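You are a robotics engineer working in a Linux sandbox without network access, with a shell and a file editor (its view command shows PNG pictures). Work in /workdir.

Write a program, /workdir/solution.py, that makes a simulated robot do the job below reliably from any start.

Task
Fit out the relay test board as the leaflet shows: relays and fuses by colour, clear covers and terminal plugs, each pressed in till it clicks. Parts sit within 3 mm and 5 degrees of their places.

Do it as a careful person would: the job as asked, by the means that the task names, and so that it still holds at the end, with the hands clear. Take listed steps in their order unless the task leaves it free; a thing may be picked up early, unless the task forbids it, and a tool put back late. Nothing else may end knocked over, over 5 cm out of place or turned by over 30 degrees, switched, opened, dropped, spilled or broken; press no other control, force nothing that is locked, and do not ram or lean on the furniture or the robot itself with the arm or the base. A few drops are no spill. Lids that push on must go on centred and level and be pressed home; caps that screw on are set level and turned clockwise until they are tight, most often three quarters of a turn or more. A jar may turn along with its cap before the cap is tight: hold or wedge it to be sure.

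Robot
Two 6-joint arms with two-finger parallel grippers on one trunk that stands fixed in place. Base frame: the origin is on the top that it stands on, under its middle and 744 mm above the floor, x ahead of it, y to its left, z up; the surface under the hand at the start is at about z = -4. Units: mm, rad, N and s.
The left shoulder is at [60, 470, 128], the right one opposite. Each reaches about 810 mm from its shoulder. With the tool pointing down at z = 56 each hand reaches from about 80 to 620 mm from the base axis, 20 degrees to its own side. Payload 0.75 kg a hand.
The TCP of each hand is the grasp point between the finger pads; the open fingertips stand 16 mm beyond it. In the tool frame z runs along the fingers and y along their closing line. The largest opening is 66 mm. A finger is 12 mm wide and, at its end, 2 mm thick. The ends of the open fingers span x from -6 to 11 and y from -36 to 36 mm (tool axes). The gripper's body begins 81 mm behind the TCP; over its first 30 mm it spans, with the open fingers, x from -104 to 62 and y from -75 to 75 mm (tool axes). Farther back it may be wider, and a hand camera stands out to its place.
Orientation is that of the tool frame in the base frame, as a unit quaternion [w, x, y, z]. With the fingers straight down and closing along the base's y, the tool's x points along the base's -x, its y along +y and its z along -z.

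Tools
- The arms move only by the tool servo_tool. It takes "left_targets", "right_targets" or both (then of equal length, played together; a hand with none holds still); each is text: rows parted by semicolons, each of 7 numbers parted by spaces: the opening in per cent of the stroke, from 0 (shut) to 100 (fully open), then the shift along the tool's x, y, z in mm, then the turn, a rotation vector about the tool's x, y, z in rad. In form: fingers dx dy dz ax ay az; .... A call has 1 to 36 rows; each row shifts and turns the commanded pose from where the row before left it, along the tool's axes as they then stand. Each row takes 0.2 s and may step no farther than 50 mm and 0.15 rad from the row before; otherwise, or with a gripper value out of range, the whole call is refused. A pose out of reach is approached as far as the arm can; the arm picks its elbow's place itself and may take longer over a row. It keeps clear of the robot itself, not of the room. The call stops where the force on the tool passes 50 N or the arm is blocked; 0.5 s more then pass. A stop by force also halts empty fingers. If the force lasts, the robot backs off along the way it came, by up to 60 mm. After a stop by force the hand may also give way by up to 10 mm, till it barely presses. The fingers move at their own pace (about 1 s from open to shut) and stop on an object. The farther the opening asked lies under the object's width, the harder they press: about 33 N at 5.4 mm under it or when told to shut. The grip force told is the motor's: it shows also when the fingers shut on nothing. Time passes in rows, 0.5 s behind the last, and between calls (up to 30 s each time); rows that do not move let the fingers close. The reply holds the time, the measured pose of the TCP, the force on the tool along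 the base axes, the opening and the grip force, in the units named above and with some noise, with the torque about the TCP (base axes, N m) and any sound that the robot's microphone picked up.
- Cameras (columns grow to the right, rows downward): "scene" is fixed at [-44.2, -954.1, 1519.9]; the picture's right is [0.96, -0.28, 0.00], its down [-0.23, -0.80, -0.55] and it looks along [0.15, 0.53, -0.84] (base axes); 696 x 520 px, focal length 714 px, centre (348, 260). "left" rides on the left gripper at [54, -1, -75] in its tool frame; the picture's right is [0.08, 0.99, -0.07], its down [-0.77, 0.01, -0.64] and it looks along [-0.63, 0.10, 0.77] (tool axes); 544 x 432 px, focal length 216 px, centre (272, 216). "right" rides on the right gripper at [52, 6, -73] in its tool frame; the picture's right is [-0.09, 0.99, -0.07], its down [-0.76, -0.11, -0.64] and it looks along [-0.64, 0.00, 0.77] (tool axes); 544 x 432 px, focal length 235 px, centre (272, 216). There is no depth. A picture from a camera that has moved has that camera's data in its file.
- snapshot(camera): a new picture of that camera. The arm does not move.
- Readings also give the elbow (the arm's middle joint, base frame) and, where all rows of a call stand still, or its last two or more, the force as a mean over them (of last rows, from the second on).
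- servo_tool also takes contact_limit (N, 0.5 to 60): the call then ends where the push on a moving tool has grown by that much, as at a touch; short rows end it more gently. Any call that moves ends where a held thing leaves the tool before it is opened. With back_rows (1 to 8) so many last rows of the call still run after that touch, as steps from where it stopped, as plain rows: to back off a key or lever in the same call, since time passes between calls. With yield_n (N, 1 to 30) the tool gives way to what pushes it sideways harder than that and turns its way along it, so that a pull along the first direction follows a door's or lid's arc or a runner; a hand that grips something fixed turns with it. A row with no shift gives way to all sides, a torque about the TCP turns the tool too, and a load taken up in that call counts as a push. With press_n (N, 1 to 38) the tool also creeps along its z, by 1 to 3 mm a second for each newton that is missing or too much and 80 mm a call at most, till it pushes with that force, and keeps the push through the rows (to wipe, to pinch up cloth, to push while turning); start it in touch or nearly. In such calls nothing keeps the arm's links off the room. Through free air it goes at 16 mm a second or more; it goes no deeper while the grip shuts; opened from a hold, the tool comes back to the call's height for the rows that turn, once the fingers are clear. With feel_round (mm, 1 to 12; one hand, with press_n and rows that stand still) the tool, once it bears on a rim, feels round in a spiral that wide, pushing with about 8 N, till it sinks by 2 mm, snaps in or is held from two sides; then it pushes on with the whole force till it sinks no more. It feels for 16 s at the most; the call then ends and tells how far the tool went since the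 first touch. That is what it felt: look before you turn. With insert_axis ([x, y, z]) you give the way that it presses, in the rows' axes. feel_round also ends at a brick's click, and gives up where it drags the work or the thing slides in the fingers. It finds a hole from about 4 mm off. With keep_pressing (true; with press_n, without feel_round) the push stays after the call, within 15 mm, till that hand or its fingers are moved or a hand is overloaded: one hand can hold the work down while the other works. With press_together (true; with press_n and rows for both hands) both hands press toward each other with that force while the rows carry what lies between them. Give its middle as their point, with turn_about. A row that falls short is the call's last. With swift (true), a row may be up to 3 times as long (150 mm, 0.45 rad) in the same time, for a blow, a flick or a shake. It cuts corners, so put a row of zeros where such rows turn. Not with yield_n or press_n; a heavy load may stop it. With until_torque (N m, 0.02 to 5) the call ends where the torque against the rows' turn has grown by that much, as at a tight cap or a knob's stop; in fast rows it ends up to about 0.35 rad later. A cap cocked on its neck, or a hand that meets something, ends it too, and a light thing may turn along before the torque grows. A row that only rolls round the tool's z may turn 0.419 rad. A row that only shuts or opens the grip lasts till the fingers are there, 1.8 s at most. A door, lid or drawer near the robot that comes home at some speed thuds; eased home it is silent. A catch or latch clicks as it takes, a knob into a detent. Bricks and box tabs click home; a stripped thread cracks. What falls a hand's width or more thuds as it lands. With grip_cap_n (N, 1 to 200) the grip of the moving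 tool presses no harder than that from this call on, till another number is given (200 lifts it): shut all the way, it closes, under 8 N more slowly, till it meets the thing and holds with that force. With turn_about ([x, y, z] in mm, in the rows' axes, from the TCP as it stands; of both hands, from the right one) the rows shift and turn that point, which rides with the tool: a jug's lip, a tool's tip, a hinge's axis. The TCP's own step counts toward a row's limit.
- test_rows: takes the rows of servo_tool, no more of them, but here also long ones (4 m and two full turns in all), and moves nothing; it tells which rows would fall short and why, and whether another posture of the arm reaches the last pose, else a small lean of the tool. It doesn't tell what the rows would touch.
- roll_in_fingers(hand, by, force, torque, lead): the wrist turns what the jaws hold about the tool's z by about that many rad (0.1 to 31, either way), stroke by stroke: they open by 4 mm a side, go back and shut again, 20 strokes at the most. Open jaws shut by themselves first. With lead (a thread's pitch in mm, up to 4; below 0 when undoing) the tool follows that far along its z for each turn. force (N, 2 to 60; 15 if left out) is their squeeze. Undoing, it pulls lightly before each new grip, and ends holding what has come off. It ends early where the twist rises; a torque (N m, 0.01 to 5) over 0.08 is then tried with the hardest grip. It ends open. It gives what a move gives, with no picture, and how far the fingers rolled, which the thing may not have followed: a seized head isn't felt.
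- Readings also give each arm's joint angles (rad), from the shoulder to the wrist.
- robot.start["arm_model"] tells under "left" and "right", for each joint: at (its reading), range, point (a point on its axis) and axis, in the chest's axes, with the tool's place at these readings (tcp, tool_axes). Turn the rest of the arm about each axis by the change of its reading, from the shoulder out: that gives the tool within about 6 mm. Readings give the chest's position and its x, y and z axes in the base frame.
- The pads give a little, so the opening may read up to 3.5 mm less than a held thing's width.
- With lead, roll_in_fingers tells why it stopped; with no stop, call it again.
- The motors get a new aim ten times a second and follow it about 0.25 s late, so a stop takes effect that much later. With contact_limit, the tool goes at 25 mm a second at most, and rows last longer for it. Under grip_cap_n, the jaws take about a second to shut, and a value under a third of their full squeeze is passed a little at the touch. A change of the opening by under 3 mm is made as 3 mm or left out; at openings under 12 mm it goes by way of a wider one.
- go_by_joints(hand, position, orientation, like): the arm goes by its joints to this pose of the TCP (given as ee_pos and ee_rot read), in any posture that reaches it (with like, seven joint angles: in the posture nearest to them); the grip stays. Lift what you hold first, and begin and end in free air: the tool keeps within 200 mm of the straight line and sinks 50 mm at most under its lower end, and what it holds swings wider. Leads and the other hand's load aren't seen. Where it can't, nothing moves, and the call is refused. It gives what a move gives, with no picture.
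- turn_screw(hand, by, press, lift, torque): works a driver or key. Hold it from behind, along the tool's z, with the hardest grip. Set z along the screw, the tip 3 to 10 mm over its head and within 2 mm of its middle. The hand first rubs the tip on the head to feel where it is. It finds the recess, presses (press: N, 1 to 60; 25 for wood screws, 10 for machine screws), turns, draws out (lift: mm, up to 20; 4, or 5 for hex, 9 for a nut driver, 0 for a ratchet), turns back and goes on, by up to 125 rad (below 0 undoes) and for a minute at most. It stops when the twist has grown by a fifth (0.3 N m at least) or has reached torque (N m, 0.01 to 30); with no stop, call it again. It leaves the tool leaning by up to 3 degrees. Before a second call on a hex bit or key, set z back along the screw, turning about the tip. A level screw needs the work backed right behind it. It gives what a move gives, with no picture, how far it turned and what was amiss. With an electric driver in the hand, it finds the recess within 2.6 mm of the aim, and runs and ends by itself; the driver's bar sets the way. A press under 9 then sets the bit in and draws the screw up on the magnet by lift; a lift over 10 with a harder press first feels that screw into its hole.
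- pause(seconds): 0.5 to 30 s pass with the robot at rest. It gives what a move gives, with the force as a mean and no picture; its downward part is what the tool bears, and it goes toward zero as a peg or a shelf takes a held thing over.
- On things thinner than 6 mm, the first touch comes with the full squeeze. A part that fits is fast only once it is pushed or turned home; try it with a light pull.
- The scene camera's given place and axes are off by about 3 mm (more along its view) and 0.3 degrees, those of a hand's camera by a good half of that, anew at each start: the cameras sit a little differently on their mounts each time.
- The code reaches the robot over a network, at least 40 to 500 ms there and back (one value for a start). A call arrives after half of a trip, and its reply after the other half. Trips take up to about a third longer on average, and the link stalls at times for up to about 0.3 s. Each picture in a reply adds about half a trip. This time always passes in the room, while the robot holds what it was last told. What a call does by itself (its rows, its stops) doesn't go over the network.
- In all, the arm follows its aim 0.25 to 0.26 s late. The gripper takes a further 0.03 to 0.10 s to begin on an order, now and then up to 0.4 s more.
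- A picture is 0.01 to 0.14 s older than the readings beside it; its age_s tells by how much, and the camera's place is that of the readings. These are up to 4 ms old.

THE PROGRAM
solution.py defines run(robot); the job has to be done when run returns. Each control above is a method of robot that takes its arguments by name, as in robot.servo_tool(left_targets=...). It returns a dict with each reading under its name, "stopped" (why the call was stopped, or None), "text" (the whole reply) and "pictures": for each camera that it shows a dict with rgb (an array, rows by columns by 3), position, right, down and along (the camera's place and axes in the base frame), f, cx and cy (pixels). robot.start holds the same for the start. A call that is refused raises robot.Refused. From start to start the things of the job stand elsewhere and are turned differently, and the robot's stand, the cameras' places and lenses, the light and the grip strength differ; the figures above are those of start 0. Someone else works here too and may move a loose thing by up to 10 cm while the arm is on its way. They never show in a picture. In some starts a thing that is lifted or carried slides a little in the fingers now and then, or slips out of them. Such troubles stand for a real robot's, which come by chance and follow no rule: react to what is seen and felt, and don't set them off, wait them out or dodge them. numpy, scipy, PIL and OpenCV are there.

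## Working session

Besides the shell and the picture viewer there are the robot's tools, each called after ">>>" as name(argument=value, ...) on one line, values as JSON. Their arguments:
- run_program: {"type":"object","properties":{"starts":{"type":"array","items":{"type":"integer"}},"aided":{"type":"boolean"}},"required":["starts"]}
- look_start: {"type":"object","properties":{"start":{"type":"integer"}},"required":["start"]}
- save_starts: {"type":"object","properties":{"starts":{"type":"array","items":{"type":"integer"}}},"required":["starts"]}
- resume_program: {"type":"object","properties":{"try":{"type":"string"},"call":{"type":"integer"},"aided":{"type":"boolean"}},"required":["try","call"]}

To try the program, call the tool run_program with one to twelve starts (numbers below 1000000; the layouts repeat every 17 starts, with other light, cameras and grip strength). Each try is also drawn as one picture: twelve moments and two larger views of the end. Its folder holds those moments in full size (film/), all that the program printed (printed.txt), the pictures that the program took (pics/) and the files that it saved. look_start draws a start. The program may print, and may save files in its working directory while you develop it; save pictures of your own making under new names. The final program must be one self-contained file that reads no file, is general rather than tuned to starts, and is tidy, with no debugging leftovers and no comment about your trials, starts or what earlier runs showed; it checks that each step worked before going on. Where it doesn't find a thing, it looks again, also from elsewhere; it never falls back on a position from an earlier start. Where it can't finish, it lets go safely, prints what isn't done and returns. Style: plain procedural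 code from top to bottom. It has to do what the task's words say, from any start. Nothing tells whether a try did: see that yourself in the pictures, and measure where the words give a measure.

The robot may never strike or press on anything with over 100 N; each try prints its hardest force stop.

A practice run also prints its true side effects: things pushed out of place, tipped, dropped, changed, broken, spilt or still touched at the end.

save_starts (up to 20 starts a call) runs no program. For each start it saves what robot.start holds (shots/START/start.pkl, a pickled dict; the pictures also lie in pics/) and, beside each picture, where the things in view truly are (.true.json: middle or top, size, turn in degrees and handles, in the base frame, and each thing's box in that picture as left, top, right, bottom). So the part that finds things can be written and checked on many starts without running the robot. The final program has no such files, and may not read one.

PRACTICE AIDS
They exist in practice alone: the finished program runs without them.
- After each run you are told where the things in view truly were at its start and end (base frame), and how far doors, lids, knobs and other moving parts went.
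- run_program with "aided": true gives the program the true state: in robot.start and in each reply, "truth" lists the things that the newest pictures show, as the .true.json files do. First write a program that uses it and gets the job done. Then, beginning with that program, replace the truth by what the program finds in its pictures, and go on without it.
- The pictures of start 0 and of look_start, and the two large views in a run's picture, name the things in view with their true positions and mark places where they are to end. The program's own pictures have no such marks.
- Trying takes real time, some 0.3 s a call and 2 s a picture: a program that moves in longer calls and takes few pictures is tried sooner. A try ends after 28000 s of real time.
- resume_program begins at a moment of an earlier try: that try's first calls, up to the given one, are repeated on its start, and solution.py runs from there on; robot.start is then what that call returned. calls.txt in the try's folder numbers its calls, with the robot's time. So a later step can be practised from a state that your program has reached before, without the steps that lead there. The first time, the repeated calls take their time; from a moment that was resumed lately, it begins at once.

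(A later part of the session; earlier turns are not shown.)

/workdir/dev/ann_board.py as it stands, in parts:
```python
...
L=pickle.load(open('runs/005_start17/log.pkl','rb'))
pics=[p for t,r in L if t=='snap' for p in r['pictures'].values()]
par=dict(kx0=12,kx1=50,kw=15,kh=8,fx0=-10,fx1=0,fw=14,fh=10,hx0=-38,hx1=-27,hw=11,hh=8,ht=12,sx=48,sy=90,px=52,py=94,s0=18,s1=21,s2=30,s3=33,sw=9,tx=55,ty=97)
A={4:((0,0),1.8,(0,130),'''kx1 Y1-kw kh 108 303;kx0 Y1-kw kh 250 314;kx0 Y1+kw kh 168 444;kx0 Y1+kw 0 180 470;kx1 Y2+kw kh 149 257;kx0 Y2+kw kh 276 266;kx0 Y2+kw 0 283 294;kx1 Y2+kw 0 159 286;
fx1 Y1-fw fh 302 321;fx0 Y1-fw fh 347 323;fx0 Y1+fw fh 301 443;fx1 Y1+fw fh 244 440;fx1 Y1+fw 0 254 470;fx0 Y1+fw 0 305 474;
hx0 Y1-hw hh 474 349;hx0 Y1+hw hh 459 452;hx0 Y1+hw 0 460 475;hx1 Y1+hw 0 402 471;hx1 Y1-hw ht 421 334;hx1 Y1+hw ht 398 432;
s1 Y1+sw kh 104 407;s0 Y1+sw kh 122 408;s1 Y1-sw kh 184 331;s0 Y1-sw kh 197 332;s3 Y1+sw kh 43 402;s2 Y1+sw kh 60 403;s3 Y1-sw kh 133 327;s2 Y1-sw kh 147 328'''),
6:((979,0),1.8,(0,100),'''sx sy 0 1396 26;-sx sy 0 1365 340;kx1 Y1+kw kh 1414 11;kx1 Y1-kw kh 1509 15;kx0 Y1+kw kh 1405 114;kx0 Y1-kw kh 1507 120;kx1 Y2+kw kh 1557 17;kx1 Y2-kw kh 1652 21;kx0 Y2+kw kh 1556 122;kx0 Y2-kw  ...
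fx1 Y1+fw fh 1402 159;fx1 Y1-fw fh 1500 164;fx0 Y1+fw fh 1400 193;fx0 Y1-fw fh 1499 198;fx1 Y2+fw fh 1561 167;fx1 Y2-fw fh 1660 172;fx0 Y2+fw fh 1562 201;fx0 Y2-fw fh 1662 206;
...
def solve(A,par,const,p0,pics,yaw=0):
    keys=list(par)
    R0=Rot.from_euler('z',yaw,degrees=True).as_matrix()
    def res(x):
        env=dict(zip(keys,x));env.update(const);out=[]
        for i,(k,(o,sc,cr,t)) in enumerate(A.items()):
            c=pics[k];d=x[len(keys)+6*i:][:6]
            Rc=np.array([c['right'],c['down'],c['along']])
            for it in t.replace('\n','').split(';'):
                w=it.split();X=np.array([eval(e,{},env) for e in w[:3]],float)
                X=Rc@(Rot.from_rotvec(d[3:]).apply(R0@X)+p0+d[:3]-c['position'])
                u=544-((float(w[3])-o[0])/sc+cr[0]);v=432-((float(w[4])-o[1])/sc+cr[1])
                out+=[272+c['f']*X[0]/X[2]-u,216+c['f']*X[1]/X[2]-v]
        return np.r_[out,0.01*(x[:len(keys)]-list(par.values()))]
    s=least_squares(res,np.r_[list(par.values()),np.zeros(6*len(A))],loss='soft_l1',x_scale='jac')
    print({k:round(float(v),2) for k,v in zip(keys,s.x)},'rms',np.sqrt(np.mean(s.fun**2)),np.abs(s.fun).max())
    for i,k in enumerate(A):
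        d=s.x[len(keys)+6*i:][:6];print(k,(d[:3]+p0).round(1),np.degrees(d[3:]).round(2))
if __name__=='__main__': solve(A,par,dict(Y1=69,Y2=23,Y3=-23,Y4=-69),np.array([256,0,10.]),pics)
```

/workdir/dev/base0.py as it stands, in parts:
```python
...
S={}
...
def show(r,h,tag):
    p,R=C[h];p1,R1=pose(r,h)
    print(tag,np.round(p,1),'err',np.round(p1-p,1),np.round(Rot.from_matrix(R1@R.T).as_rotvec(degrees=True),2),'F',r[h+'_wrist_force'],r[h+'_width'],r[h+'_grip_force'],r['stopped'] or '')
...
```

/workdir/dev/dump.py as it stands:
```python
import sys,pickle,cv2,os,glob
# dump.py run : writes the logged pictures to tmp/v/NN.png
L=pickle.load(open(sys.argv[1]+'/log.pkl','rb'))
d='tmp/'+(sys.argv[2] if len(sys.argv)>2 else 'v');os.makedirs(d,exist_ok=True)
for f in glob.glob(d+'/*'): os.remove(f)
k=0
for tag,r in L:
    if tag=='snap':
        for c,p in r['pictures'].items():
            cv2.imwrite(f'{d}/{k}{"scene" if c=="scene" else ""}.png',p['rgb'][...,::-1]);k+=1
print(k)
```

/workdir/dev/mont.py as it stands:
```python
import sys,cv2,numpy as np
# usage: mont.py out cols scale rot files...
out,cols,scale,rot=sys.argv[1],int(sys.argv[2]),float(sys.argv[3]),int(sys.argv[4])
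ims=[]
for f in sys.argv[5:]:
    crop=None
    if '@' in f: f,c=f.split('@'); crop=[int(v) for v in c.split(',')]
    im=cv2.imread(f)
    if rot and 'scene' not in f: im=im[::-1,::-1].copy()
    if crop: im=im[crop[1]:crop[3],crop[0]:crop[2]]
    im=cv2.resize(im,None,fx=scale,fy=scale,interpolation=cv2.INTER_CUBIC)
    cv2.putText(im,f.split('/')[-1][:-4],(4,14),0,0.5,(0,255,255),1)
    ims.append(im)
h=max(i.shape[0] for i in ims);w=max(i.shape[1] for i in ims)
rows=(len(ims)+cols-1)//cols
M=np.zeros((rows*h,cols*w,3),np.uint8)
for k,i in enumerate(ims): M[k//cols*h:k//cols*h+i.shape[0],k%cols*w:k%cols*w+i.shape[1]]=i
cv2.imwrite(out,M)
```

View /workdir/tmp/a.png

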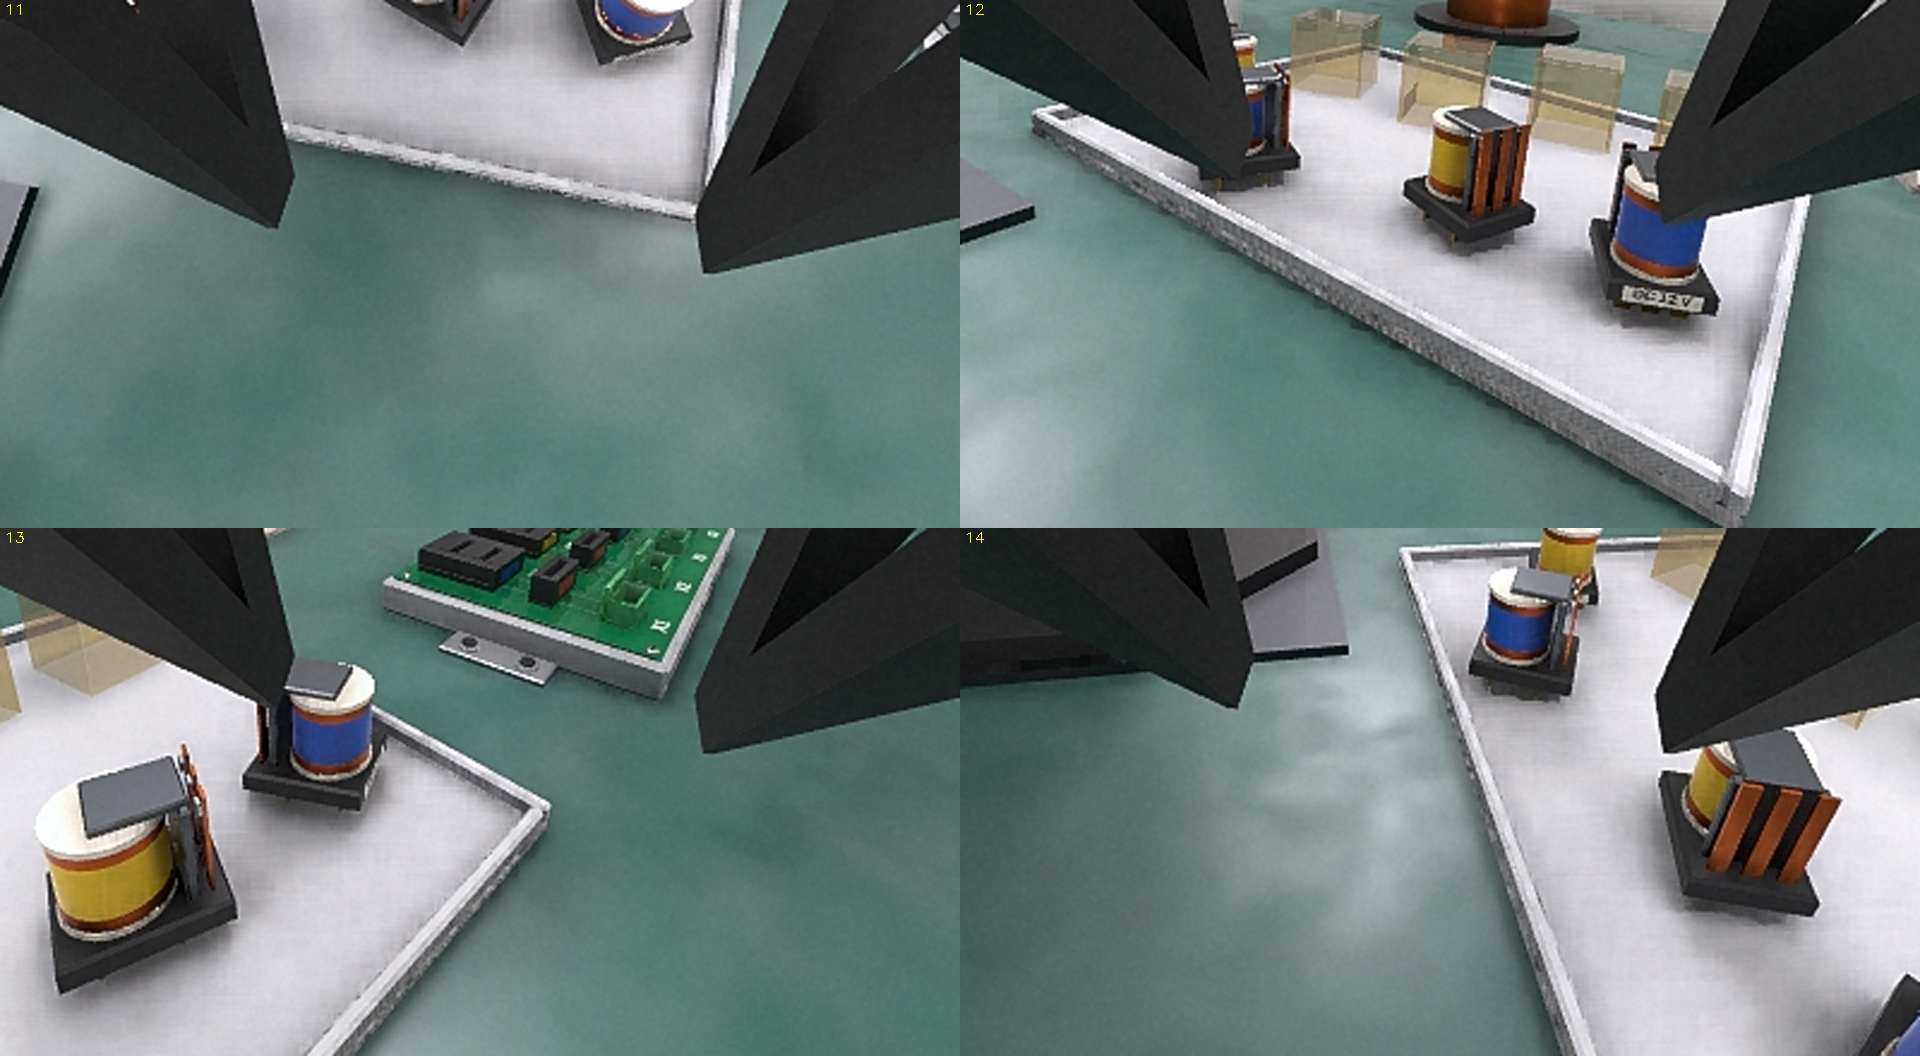

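```bash
cd /workdir && python3 - <<'E'
import re
s=open('dev/ann_board.py').read()
s=s.replace("out+=[272+c['f']*X[0]/X[2]-u,216+c['f']*X[1]/X[2]-v]","g=1+0.001*env.get('kl' if k<17 else 'kr',0)*(X[0]**2+X[1]**2)/X[2]**2;out+=[272+g*c['f']*X[0]/X[2]-u,216+g*c['f']*X[1]/X[2]-v]")
s=s.replace("par=dict(kx0","par=dict(kl=0,kr=0,kx0").replace("Y1=69,Y2=23,Y3=-23,Y4=-69","Y1=75,Y2=25,Y3=-25,Y4=-75")
s=s.replace("    for i,k in enumerate(A):\n        d=s.x","    its=[(k,it.strip()) for k,v in A.items() for it in v[3].split(';')];print([(a,r.round(1)) for a,r in zip(its,s.fun[:2*len(its)].reshape(-1,2)) if abs(r).max()>1.6])\n    for i,k in enumerate(A):\n        d=s.x")
open('dev/ann_board.py','w').write(s)
E
python3 dev/ann_board.py
```

```text
{'kl': 23.12, 'kr': -10.26, 'kx0': 15.78, 'kx1': 54.85, 'kw': 16.61, 'kh': 10.28, 'fx0': -11.15, 'fx1': -0.01, 'fw': 15.35, 'fh': 11.85, 'hx0': -44.99, 'hx1': -31.51, 'hw': 12.5, 'hh': 9.38, 'ht': 14.03, 'sx': 55.72, 'sy': 99.04, 'px': 59.99, 'py': 103.27, 's0': 28.86, 's1': 32.74, 's2': 42.31, 's3': 45.97, 'sw': 10.78, 'tx': 63.24, 'ty': 104.93} rms 1.050625486388882 6.046391607411579
[((4, 'kx1 Y2+kw kh 149 257'), array([-0.5, -1.6])), ((4, 'kx0 Y2+kw kh 276 266'), array([-1.6, -2.6])), ((4, 'fx1 Y1-fw fh 302 321'), array([-2. ,  0.8])), ((4, 'fx0 Y1+fw fh 301 443'), array([ 2. , -0.2])), ((4, 's1 Y1-sw kh 184 331'), array([6. , 2.1])), ((4, 's0 Y1-sw kh 197 332'), array([4.9, 2. ])), ((4, 's3 Y1-sw kh 133 327'), array([6. , 2.2])), ((4, 's2 Y1-sw kh 147 328'), array([6. , 2.1])), ((24, 'fx1 Y4+fw fh 1406 854'), array([1.7, 0.5])), ((24, 'fx1 Y4-fw fh 1306 938'), array([ 1.7, -0.2])), ((24, 'fx1 Y3-fw fh 1456 803'), array([-0.8, -2. ]))]
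4 [261.7  -3.2  11.3] [ 2.89 -0.92  2.33]
6 [262.4  -1.7  14.9] [2.79 0.25 2.71]
24 [260.5  -5.6  18.5] [1.99 1.44 8.04]
2 [270.6   0.9  19.4] [ 3.12 -1.83  4.32]
```

```bash
cd /workdir
P=tmp/v; python3 dev/mont.py tmp/a.png 2 2.4 1 $P/28.png@80,90,480,290 $P/29.png@80,190,480,390 $P/30.png@80,190,480,390 $P/31.png@80,190,480,390 $P/15.png@80,90,480,290 $P/10.png@80,90,480,290
```

```text
(no output)
```

View /workdir/tmp/a.png

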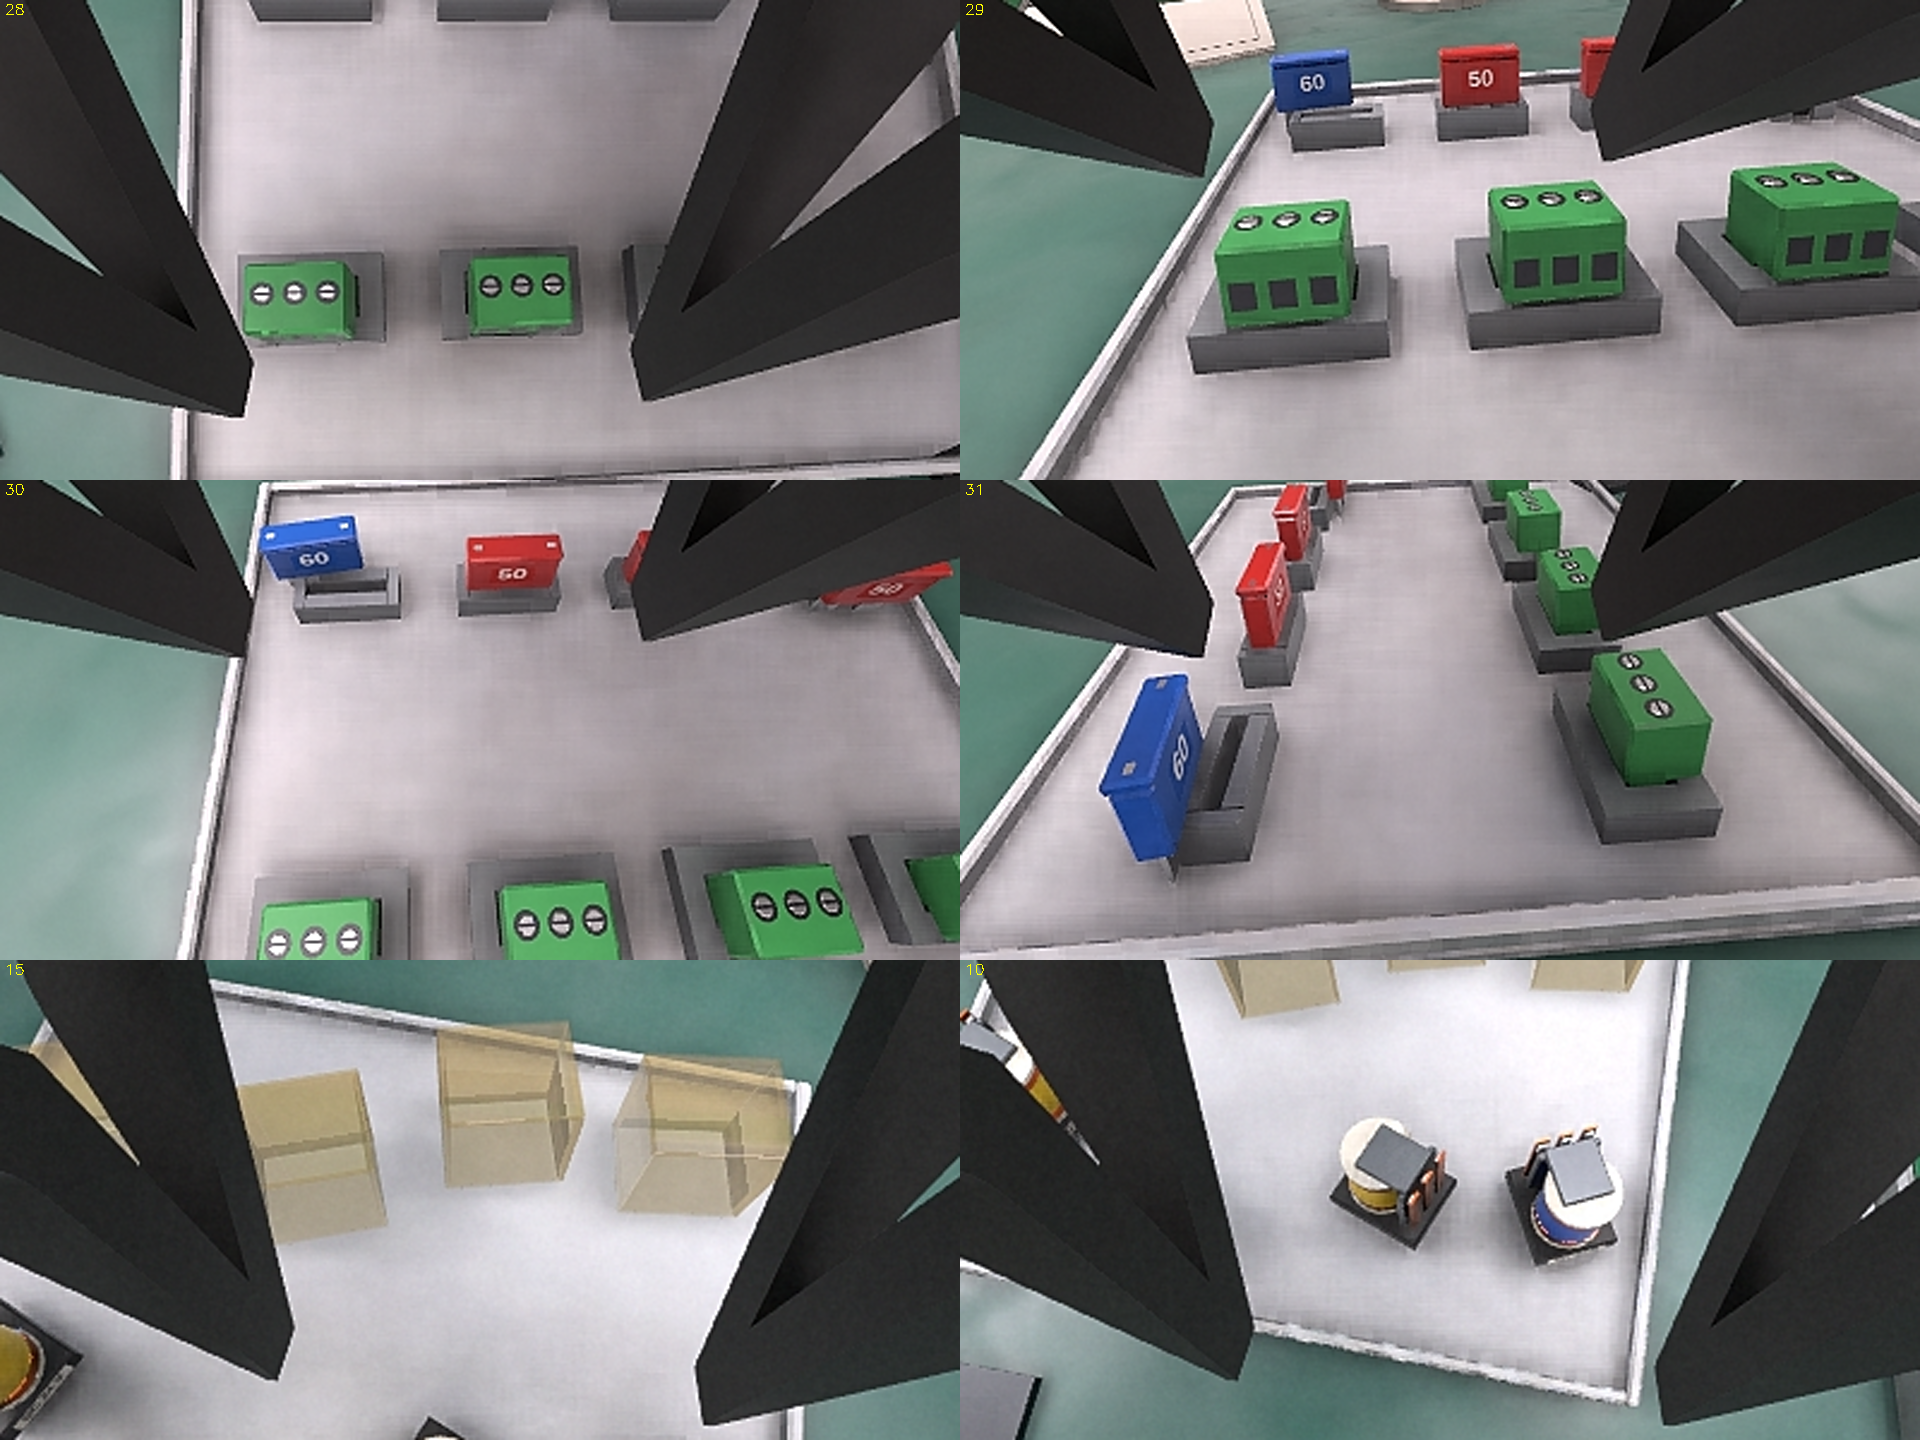

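```bash
cd /workdir && mkdir -p src && cat > src/a_geometry.py <<'E'
"""Fits out the relay test board: relays, covers, fuses and terminal plugs."""
import cv2
import numpy as np
from scipy.optimize import least_squares
from scipy.spatial import ConvexHull
from scipy.spatial.transform import Rotation


# ---------------------------------------------------------------- poses (4 x 4, mm)

def unit(v):
    return v / np.maximum(np.linalg.norm(v, axis=-1, keepdims=True), 1e-9)


def rotation(vector):
    return cv2.Rodrigues(np.asarray(vector, float))[0]


def turn_of(matrix):
    return Rotation.from_matrix(matrix[:3, :3]).as_rotvec()


def frame(place=(0, 0, 0), axes=None):
    pose = np.eye(4)
    pose[:3, 3] = place
    if axes is not None:
        pose[:3, :3] = axes[:3, :3]
    return pose


def about(axis, degrees):
    return frame(axes=rotation(np.eye(3)["xyz".index(axis)] * np.radians(degrees)))


def inverse(pose):
    return frame(-pose[:3, :3].T @ pose[:3, 3], pose[:3, :3].T)


def carry(pose, points):
    return np.asarray(points, float) @ pose[:3, :3].T + pose[:3, 3]


def nudged(pose, step):
    """The pose shifted by step[:3] and turned about its own origin by step[3:]."""
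    return frame(pose[:3, 3] + step[:3], rotation(step[3:]) @ pose[:3, :3])


def gap(pose, goal):
    """The step that nudges pose into goal."""
    return np.r_[goal[:3, 3] - pose[:3, 3], turn_of(goal[:3, :3] @ pose[:3, :3].T)]


def heading(pose):
    return np.degrees(np.arctan2(pose[1, 0], pose[0, 0]))


def wrapped(degrees, period=360):
    return (degrees + period / 2) % period - period / 2


def spread(shift, degrees):
    """Standard deviations of a pose: three in mm, three in rad."""
    return np.r_[np.ones(3) * shift, np.radians(np.ones(3) * degrees)]


E
cat > src/b_shapes.py <<'E'
# ---------------------------------------------------------------- shapes
# A shape is a list of convex faces (corners, paint). Its x points to the board's back,
# its y to the left and its z up. All shapes share one size factor, which is measured.

PAINT = {
    "black": (0.2, 0.2, 0.21), "slot": (0.07, 0.07, 0.07), "iron": (0.45, 0.46, 0.5),
    "metal": (0.8, 0.8, 0.82), "white": (1.0, 1.0, 0.97), "cream": (1.05, 1.02, 0.92),
    "copper": (0.58, 0.28, 0.13), "blue": (0.12, 0.25, 0.68), "yellow": (0.68, 0.53, 0.1),
    "red": (0.75, 0.16, 0.13), "green": (0.26, 0.62, 0.3), "laminate": (0.14, 0.48, 0.28),
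    "clear": (0.8, 0.72, 0.5), "finger": (0.15, 0.15, 0.15)}
PAINTS = list(PAINT)


def prism(outline, z0, z1, paint, top=None):
    """An upright prism over an anticlockwise outline."""
    low, high = [np.c_[outline, np.full(len(outline), z)] for z in (z0, z1)]
    sides = [(np.array([low[i - 1], low[i], high[i], high[i - 1]]), paint) for i in range(len(low))]
    return sides + [(high, top or paint), (low[::-1], paint)]


def oblong(x0, x1, half, y=0):
    return np.array([(x0, y - half), (x1, y - half), (x1, y + half), (x0, y + half)], float)


def circle(x, y, radius, corners=24):
    angle = np.arange(corners) * 2 * np.pi / corners
    return np.c_[x + radius * np.cos(angle), y + radius * np.sin(angle)]


def box(x0, x1, half, z0, z1, paint, y=0):
    return prism(oblong(x0, x1, half, y), z0, z1, paint)


def top_mark(outline, z, paint):
    return [(np.c_[outline, np.full(len(outline), z + 0.05)], paint)]


def front_mark(x, half, z0, z1, paint, y=0):
    corners = [(y + half, z0), (y - half, z0), (y - half, z1), (y + half, z1)]
    return [(np.c_[np.full(4, x - 0.05), corners], paint)]


def mesh(faces, size=1.0):
    """The arrays that drawing and fitting need: corners, planes, colours and edges."""
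    corners = np.vstack([face for face, _ in faces]) * size
    counts = np.array([len(face) for face, _ in faces])
    first = np.cumsum(counts) - counts
    normals = unit(np.cross(corners[first + 1] - corners[first], corners[first + 2] - corners[first]))
    following = np.arange(len(corners)) + 1
    following[first + counts - 1] = first
    return {"corners": corners, "first": first, "counts": counts, "normals": normals,
            "following": following, "owner": np.repeat(np.arange(len(faces)), counts),
            "paint": np.array([PAINTS.index(paint) for _, paint in faces])}


E
cat > src/d_vision.py <<'E'
# ---------------------------------------------------------------- pictures

FINE = 2
TONES = np.array([[1, 1, 1], [2.1, -2.1, 0], [1.2, 1.2, -2.4]], np.float32).T / 3
COLOURS = np.array(list(PAINT.values()), np.float32)


def tone(rgb):
    """Log brightness, red against green, and yellow against blue."""
    return np.log(np.maximum(rgb, 0) + np.float32(0.06)) @ TONES


def white_of(picture):
    """The colour that the camera gives to the bright, plain things in view."""
    rgb = cv2.blur(picture["rgb"], (5, 5)).reshape(-1, 3)[::7].astype(np.float32)
    plain = rgb[rgb.min(1) > 0.62 * rgb.max(1)]
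    low, high = np.percentile(plain.sum(1), [84, 96])
    return plain[(plain.sum(1) >= low) & (plain.sum(1) <= high)].mean(0)


def view_of(picture, white):
    axes = Rotation.from_matrix(np.array([picture[k] for k in ("right", "down", "along")]).T).as_matrix()
    return {"rgb": picture["rgb"].astype(np.float32) / white, "f": picture["f"],
            "centre": np.array([picture["cx"], picture["cy"]]) - 0.5,
            "pose": frame(picture["position"], axes), "fingers": []}


def pixels(view, points):
    """Where points given in the camera's frame show."""
    return view["f"] * points[..., :2] / np.maximum(points[..., 2:], 1) + view["centre"]


def project(view, points):
    return pixels(view, carry(inverse(view["pose"]), points))


def ray_to_height(view, pixel, z):
    ray = view["pose"][:3, :3] @ np.r_[(pixel - view["centre"]) / view["f"], 1]
    return view["pose"][:3, 3] + ray * (z - view["pose"][2, 3]) / min(ray[2], -1e-3)


def sample(image, at):
    at = at.astype(np.float32)
    return cv2.remap(image, at[..., 0], at[..., 1], cv2.INTER_LINEAR, borderMode=cv2.BORDER_REPLICATE)


def in_front(polygon):
    """The part of a polygon that lies before the lens."""
    depth, kept = polygon[:, 2] - 6, []
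    for i in range(len(polygon)):
        if depth[i - 1] * depth[i] < 0:
            kept.append(polygon[i - 1] + (polygon[i] - polygon[i - 1]) * depth[i - 1] / (depth[i - 1] - depth[i]))
        if depth[i] >= 0:
            kept.append(polygon[i])
    return np.array(kept)


def draw(view, things, fine=FINE):
    """Which face of the (mesh, pose) pairs shows at each pixel, with the faces' planes, paints and normals."""
    height, width = np.array(view["rgb"].shape[:2]) * fine
    shown = np.full((height, width), -1, np.int16)
    nearness = np.zeros((height, width), np.float32)
    across = (((np.arange(width) + 0.5) / fine - 0.5 - view["centre"][0]) / view["f"]).astype(np.float32)
    down = (((np.arange(height) + 0.5) / fine - 0.5 - view["centre"][1]) / view["f"]).astype(np.float32)
    planes, base = [], 0
    for shape, pose in things:
        local = inverse(view["pose"]) @ pose
        corners, normals = carry(local, shape["corners"]), shape["normals"] @ local[:3, :3].T
        reach = np.sum(normals * corners[shape["first"]], 1)
        planes.append((normals / np.minimum(reach, -1e-3)[:, None]).astype(np.float32))
        for face in np.flatnonzero(reach < -1e-3):
            polygon = corners[shape["first"][face]:][:shape["counts"][face]]
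            if polygon[:, 2].min() < 6:
                polygon = in_front(polygon)
                if len(polygon) < 3:
                    continue
            outline = (pixels(view, polygon) + 0.5) * fine - 0.5
            x0, y0 = np.maximum(outline.min(0), 0).astype(int)
            x1, y1 = np.minimum(outline.max(0) + 2, (width, height)).astype(int)
            if x1 <= x0 or y1 <= y0:
                continue
            mask = np.zeros((y1 - y0, x1 - x0), np.uint8)
            cv2.fillConvexPoly(mask, np.round((outline - (x0, y0)) * 8).astype(np.int32), 1, shift=3)
            a, b, c = planes[-1][face]
            near = (a * across[x0:x1] + c + b * down[y0:y1, None]) * mask
            nearer = near > nearness[y0:y1, x0:x1]
            np.copyto(nearness[y0:y1, x0:x1], near, where=nearer)
            shown[y0:y1, x0:x1][nearer] = base + face
        base += len(normals)
    paints = np.concatenate([shape["paint"] for shape, _ in things] + [[-1]])
    normals = np.vstack([shape["normals"] @ pose[:3, :3].T for shape, pose in things] + [np.zeros(3)])
    return shown, np.vstack(planes + [np.zeros(3)]), paints, normals


def shaded(paints, normals):
    return COLOURS[paints] * (0.72 + 0.36 * normals[:, 2:]).astype(np.float32)


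def visible_edges(view, shape, pose, others):
    """Points along the shape's visible edges, with their outward normals in the picture and both sides' colours."""
    shown, planes, paints, normals = draw(view, [(shape, pose)] + list(others) + view["fingers"])
    local = inverse(view["pose"]) @ pose
    corners = carry(local, shape["corners"])
    start, end = pixels(view, corners), pixels(view, corners[shape["following"]])
    length = np.linalg.norm(end - start, axis=1)
    facing = np.sum((shape["normals"] @ local[:3, :3].T)[shape["owner"]] * corners, 1) < 0
    usable = facing & (np.minimum(corners[:, 2], corners[shape["following"], 2]) > 10) & (length > 1.2)
    count = np.where(usable, np.clip(np.round(length / 4), 1, 40), 0).astype(int)
    edge = np.repeat(np.arange(len(count)), count)
    part = ((np.arange(len(edge)) - (np.cumsum(count) - count)[edge] + 0.5) / count[edge])[:, None]
    points = shape["corners"][edge] * (1 - part) + shape["corners"][shape["following"][edge]] * part
    seen = carry(local, points)
    at, outward = pixels(view, seen), unit(end - start)[edge][:, ::-1] * (-1, 1)
    keep = np.all((at > 4) & (at < np.array(view["rgb"].shape[1::-1]) - 5), 1)
    sides = []
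    for offset in (-0.8, 0.8):
        spot = np.round((at + offset * outward + 0.5) * FINE - 0.5).astype(int) * keep[:, None]
        sides.append(shown[spot[:, 1], spot[:, 0]])
    inner, outer = sides
    beyond = np.sum(planes[outer] * seen, 1)
    same_paint = paints[inner] == paints[outer]
    keep &= (inner == shape["owner"][edge]) | ((paints[inner] == shape["paint"][shape["owner"][edge]])
                                              & ~same_paint & (np.sum(planes[inner] * seen, 1) < 1.04)
                                              & (np.sum(normals[inner] * normals[shape["owner"][edge]], 1) > 0.7))
    keep &= (beyond < 1.002) & ~(same_paint & (np.sum(normals[inner] * normals[outer], 1) > 0.6))
    keep &= ~(same_paint & (paints[inner] == PAINTS.index("clear")))
    colours = shaded(paints, normals)
    weight = np.minimum(length[edge] / count[edge], 4) / 4 * np.where(same_paint & (beyond > 0.998), 0.5, 1)
    return {"points": points[keep], "at": at[keep], "outward": outward[keep], "weight": weight[keep],
            "inner": colours[inner[keep]], "outer": colours[outer[keep]], "open": outer[keep] < 0,
            "paint": paints[inner[keep]], "beside": paints[outer[keep]], "edge": edge[keep], "part": part[keep]}


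def likeness(tones, colours, slack=1.0):
    miss = (tones - tone(colours)) / (np.array([0.6, 0.26, 0.3], np.float32) * slack)
    return np.exp(-0.5 * np.sum(miss * miss, -1))


def edge_candidates(view, edges, reach):
    """For each edge point, the offsets along its normal at which such an edge shows, and how clearly."""
    steps = np.arange(-2 * reach - 4, 2 * reach + 5) / 2
    line = edges["at"][:, None] + steps[:, None] * edges["outward"][:, None]
    along = edges["outward"][:, None, ::-1] * (1, -1)
    rgb = sum(sample(view["rgb"], line + along * tap) for tap in (-1.3, 0, 1.3)) / 3
    tones = tone(rgb)
    change = (rgb[:, 5:-3] - rgb[:, 3:-5]) / np.sqrt(rgb[:, 4:-4].mean(2, keepdims=True) + 0.05)
    strength = np.linalg.norm(change, axis=2)
    inner, outer = edges["inner"][:, None], edges["outer"][:, None]
    glossy = edges["beside"] == PAINTS.index("laminate")
    unknown = (edges["open"] | glossy)[:, None]
    expected = np.where(unknown[..., None], rgb[:, 8:] - inner, outer - inner)
    agrees = np.sum(unit(change) * unit(expected), 2)
    sure = np.linalg.norm(expected, axis=2) > 0.2 * np.linalg.norm(inner, axis=2)
    match = np.where(sure, np.clip(0.4 + agrees, 0.03, 1), 0.7)
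    match *= 0.1 + 0.9 * likeness(tones[:, 1:-7], inner, 1.3)
    match *= np.where(unknown, 1, 0.25 + 0.75 * likeness(tones[:, 7:-1], outer, 1.3))
    clear = edges["paint"] == PAINTS.index("clear")
    strength[clear] = np.maximum(change[clear] @ np.float32([-1.6, -0.9, 2.5]), 0)
    match[clear] = 1
    before, here, after = strength[:, :-2], strength[:, 1:-1], strength[:, 2:]
    merit = (here > before) * (here >= after) * match[:, 1:-1] * here ** 2 / (here ** 2 + 0.07 ** 2)
    merit *= np.sqrt(here / ((strength * (match > 0.2)).max(1, keepdims=True) + 1e-3)).clip(0, 1)
    offset = steps[5:-5] + 0.25 * (after - before) / np.maximum(2 * here - before - after, 1e-6)
    best = np.argsort(-merit, 1)[:, :4]
    return np.take_along_axis(offset, best, 1).clip(-reach, reach), np.take_along_axis(merit, best, 1)


def settle_edges(view, edges, offsets, merits, pose, prior, sigma, widths):
    """Moves the pose till its edges lie on the candidates; gives pose, support and information."""
    axes = view["pose"][:3, :3]
    for width in widths:
        arms = edges["points"] @ pose[:3, :3].T
        seen = (arms + pose[:3, 3] - view["pose"][:3, 3]) @ axes
        miss = offsets - np.sum((pixels(view, seen) - edges["at"]) * edges["outward"], 1)[:, None]
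        pull = merits * np.exp(-0.5 * (miss / width) ** 2)
        total = pull.sum(1)
        slope = np.c_[edges["outward"], -np.sum(edges["outward"] * seen[:, :2], 1) / seen[:, 2]]
        slope = (slope * view["f"] / seen[:, 2:]) @ axes.T
        jacobian = np.c_[slope, np.cross(arms, slope)]
        weight = edges["weight"] * total / (total + 0.2) / max(width, 0.9) ** 2
        information = jacobian.T @ (jacobian * weight[:, None])
        push = jacobian.T @ (weight * np.sum(pull * miss, 1) / (total + 1e-9)) + gap(pose, prior) / sigma ** 2
        pose = nudged(pose, np.linalg.solve(information + np.diag(sigma ** -2.0), push))
    edges["hit"] = (merits * np.exp(-0.5 * (miss / 0.9) ** 2)).max(1)
    edges["aim"] = np.sum(pull * offsets, 1) / (total + 1e-9)
    return pose, float(edges["hit"] @ edges["weight"]), information


def fit(view, shape, prior, sigma, others=(), start=None, reaches=(7, 3)):
    """Fits a shape's edges to the picture. Quality is the share of its outline that the picture bears out."""
    pose = prior if start is None else start
    for reach in reaches:
        edges = visible_edges(view, shape, pose, others)
        if len(edges["at"]) < 12:
            return {"pose": pose, "quality": 0.0, "support": 0.0, "information": np.zeros((6, 6))}
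        offsets, merits = edge_candidates(view, edges, reach)
        stride = 0.55 * reach * np.median(carry(inverse(view["pose"]) @ pose, edges["points"])[:, 2]) / view["f"]
        shifts = [(0, 0)] + ([] if reach < 5 else list(circle(0, 0, stride, 6)))
        widths = np.geomspace(max(0.33 * reach, 1.2), 0.7, 9)
        trials = [settle_edges(view, edges, offsets, merits, frame(view["pose"][:3, :2] @ shift) @ pose,
                               prior, sigma, widths) for shift in shifts]
        pose, support, information = max(trials, key=lambda t: t[1] - 0.5 * np.sum((gap(t[0], prior) / sigma) ** 2))
    return {"pose": pose, "quality": support / edges["weight"].sum(), "support": support,
            "information": information, "edges": edges}


E
cat > dev/pm.py <<'E'
# parametric models + tools for measuring dims (dev only)
import pickle,sys,time
exec(''.join(open('/workdir/src/'+f).read() for f in ('a_geometry.py','b_shapes.py','d_vision.py')))
np.set_printoptions(suppress=True,linewidth=200,precision=2)
from types import SimpleNamespace as NS
BP={k:v*1.088 for k,v in dict(kx0=15.8,kx1=54.9,kw=16.6,kh=10.3,fx0=-11.15,fx1=0,fw=15.35,fh=11.85,hx0=-45,hx1=-31.5,hw=12.5,hh=9.4,ht=14,sx=55.7,sy=99,px=60,py=103.3,
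 s0=26,s1=29.7,s2=39,s3=42.7,sw=10.3,tx=63,ty=106,tz=-0.3,g0=-7.6,g1=-3.5,gw=12,wall=1.3,lx=-33,lw=12.3,klw=9.8,kl0=2,kl1=8.5,flw=10,fl0=2.5,fl1=9,sr=2.1,Xx=-53,Xy=2.3,Xh=3,Xw=2,Xt=0.55,dep=15).items()}
def board_p(d,kc=('blue','yellow','yellow','blue'),fc=('red','red','blue','red')):
    p=NS(**d);F=box(-p.tx,p.tx,p.ty,-p.dep,p.tz,'metal')+top_mark(oblong(-p.px,p.px,p.py),-0.05,'laminate')
    for a in(1,-1):
        for b in (1,-1): F+=top_mark(circle(a*p.sx,b*p.sy,p.sr,10),0.6,'metal')
    for i in range(4):
        y=(1.5-i)*54.4
        F+=box(p.kx0,p.kx1,p.kw,0,p.kh,'black',y)+top_mark(oblong(p.s0,p.s1,p.sw,y),p.kh,'slot')+top_mark(oblong(p.s2,p.s3,p.sw,y),p.kh,'slot')
        F+=front_mark(p.kx0,p.klw,p.kl0,p.kl1,kc[i],y)
        F+=box(p.fx0,p.fx1,p.fw,0,p.fh,'black',y)+top_mark(oblong(p.g0,p.g1,p.gw,y),p.fh,'slot')+front_mark(p.fx0,p.flw,p.fl0,p.fl1,fc[i],y)
        F+=box(p.hx0,p.hx0+p.wall,p.hw,0,p.hh,'green',y)+box(p.lx,p.hx1,p.lw,0,p.ht,'green',y)
        for s in (1,-1):
            F+=box(p.hx0+p.wall,p.lx,p.wall/2,0,p.hh,'green',y+s*(p.hw-p.wall/2))
            F+=top_mark(np.array([(-p.Xh,-s*p.Xw-p.Xt),(p.Xh,s*p.Xw-p.Xt),(p.Xh,s*p.Xw+p.Xt),(-p.Xh,-s*p.Xw+p.Xt)])+(p.Xx,y+p.Xy),0.05,'white')
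    return F
def overlay(view,fits,scale=3,crop=None,rot=True,pad=12):
    im=np.clip(view['rgb'][...,::-1],0,1.2)**0.8*215
    im=cv2.resize(np.clip(im,0,255).astype(np.uint8),None,fx=scale,fy=scale,interpolation=cv2.INTER_CUBIC)
    allp=[]
    for r in fits:
        if 'edges' not in r: continue
        e=r['edges'];P=(project(view,carry(r['pose'],e['points']))+0.5)*scale-0.5;allp.append(P)
        for q,n,h in zip(P,e['outward'],e['hit']):
            t=n[::-1]*(1,-1)*scale*0.7
            cv2.line(im,tuple(np.round((q-t)*8).astype(int)),tuple(np.round((q+t)*8).astype(int)),(0,255,255) if h>0.3 else (255,0,255),1,cv2.LINE_AA,3)
    if crop is not None and allp:
        P=np.vstack(allp);c=(P.min(0)+P.max(0))/2
        im=cv2.getRectSubPix(im,(int(crop[0]*scale),int(crop[1]*scale)),(float(int(c[0])),float(int(c[1]))))
    return im[::-1,::-1].copy() if rot else im
def sheet(ims,cols,out='/workdir/tmp/a.png',labels=None):
    h=max(i.shape[0] for i in ims);w=max(i.shape[1] for i in ims);rows=(len(ims)+cols-1)//cols
    M=np.zeros((rows*h,cols*w,3),np.uint8)
    for k,i in enumerate(ims):
        M[k//cols*h:k//cols*h+i.shape[0],k%cols*w:k%cols*w+i.shape[1]]=i
        if labels: cv2.putText(M,str(labels[k]),(k%cols*w+3,k//cols*h+13),0,0.45,(0,0,255),1)
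    cv2.imwrite(out,M)
def refine_dims(builder,par,free,items,damp=1.0):
    """items: (view,fitresult,size,sigma). one GN step on dims with poses marginalised"""
    base=mesh(builder(par));dC=[]
    for k in free:
        q=dict(par);q[k]+=0.01;dC.append((mesh(builder(q))['corners']-base['corners'])/0.01)
    dC=np.array(dC);H=np.eye(len(free))*damp;g=np.zeros(len(free));rs=[]
    for view,r,size,sigma in items:
        e=r['edges'];pose=r['pose'];axes=view['pose'][:3,:3]
        arms=e['points']@pose[:3,:3].T;seen=(arms+pose[:3,3]-view['pose'][:3,3])@axes
        miss=e['aim']-np.sum((pixels(view,seen)-e['at'])*e['outward'],1)
        slope=np.c_[e['outward'],-np.sum(e['outward']*seen[:,:2],1)/seen[:,2]];slope=(slope*view['f']/seen[:,2:])@axes.T
        Jp=np.c_[slope,np.cross(arms,slope)]
        dP=dC[:,e['edge']]*(1-e['part'])+dC[:,base['following'][e['edge']]]*e['part']
        Jd=np.einsum('knc,nc->nk',dP*size,slope@pose[:3,:3])
        w=e['weight']*e['hit']/(e['hit']+0.1)
        A=Jp.T@(Jp*w[:,None])+np.diag(sigma**-2.);B=Jp.T@(Jd*w[:,None]);S=np.linalg.solve(A,B)
        H+=Jd.T@(Jd*w[:,None])-B.T@S;g+=Jd.T@(w*miss)-S.T@(Jp.T@(w*miss));rs.append(np.sqrt(np.sum(w*miss**2)/w.sum()))
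    d=np.linalg.solve(H,g);par=dict(par)
    for k,v in zip(free,d): par[k]+=1.3*v
    print('rms %.3f'%np.mean(rs),'q %.3f'%np.mean([i[1]['quality'] for i in items]),'maxstep %.2f'%np.abs(d).max(),free[np.abs(d).argmax()])
    return par
def load(run):
    L=pickle.load(open('/workdir/runs/%s/log.pkl'%run,'rb'));st=L[0][1]
    W={c:white_of(p) for c,p in st['pictures'].items()};V=[];last=st
    for t,r in L:
        if t=='snap':
            for c,p in r['pictures'].items():
                v=view_of(p,W[c]);v['cam']=c;v['read']=last;v['truth']=r.get('truth');V.append(v)
        else: last=r
    return st,V
def pr(par): print({k:round(float(v),2) for k,v in par.items()})
E
cat > tmp/a.py <<'E'
exec(open('dev/pm.py').read())
st,V=load('005_start17')
M=mesh(board_p(BP),0.93)
t=time.time()
T=frame([262.4,-1.7,13.9],rotation(np.radians([2.79,0.25,2.71])))
r=fit(V[6],M,T,spread(10,3),reaches=(9,5,3));print(r['quality'],r['support'],gap(np.eye(4),r['pose']),time.time()-t)
T=frame([270.6,0.9,18],rotation(np.radians([3.12,-1.83,4.32])))
r2=fit(V[2],M,T,spread(10,3),reaches=(9,5,3));print(r2['quality'],r2['support'],gap(np.eye(4),r2['pose']))
sheet([overlay(V[6],[r],4,(400,230)),overlay(V[2],[r2],4,(400,190))],1)
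E
python3 tmp/a.py
```

```text
0.40191277836452294 600.0815899905605 [262.49  -2.49  15.07   0.04  -0.     0.05] 0.12946224212646484
0.4250967701009507 566.2844414879829 [270.61   0.43  18.38   0.05  -0.02   0.07]
```

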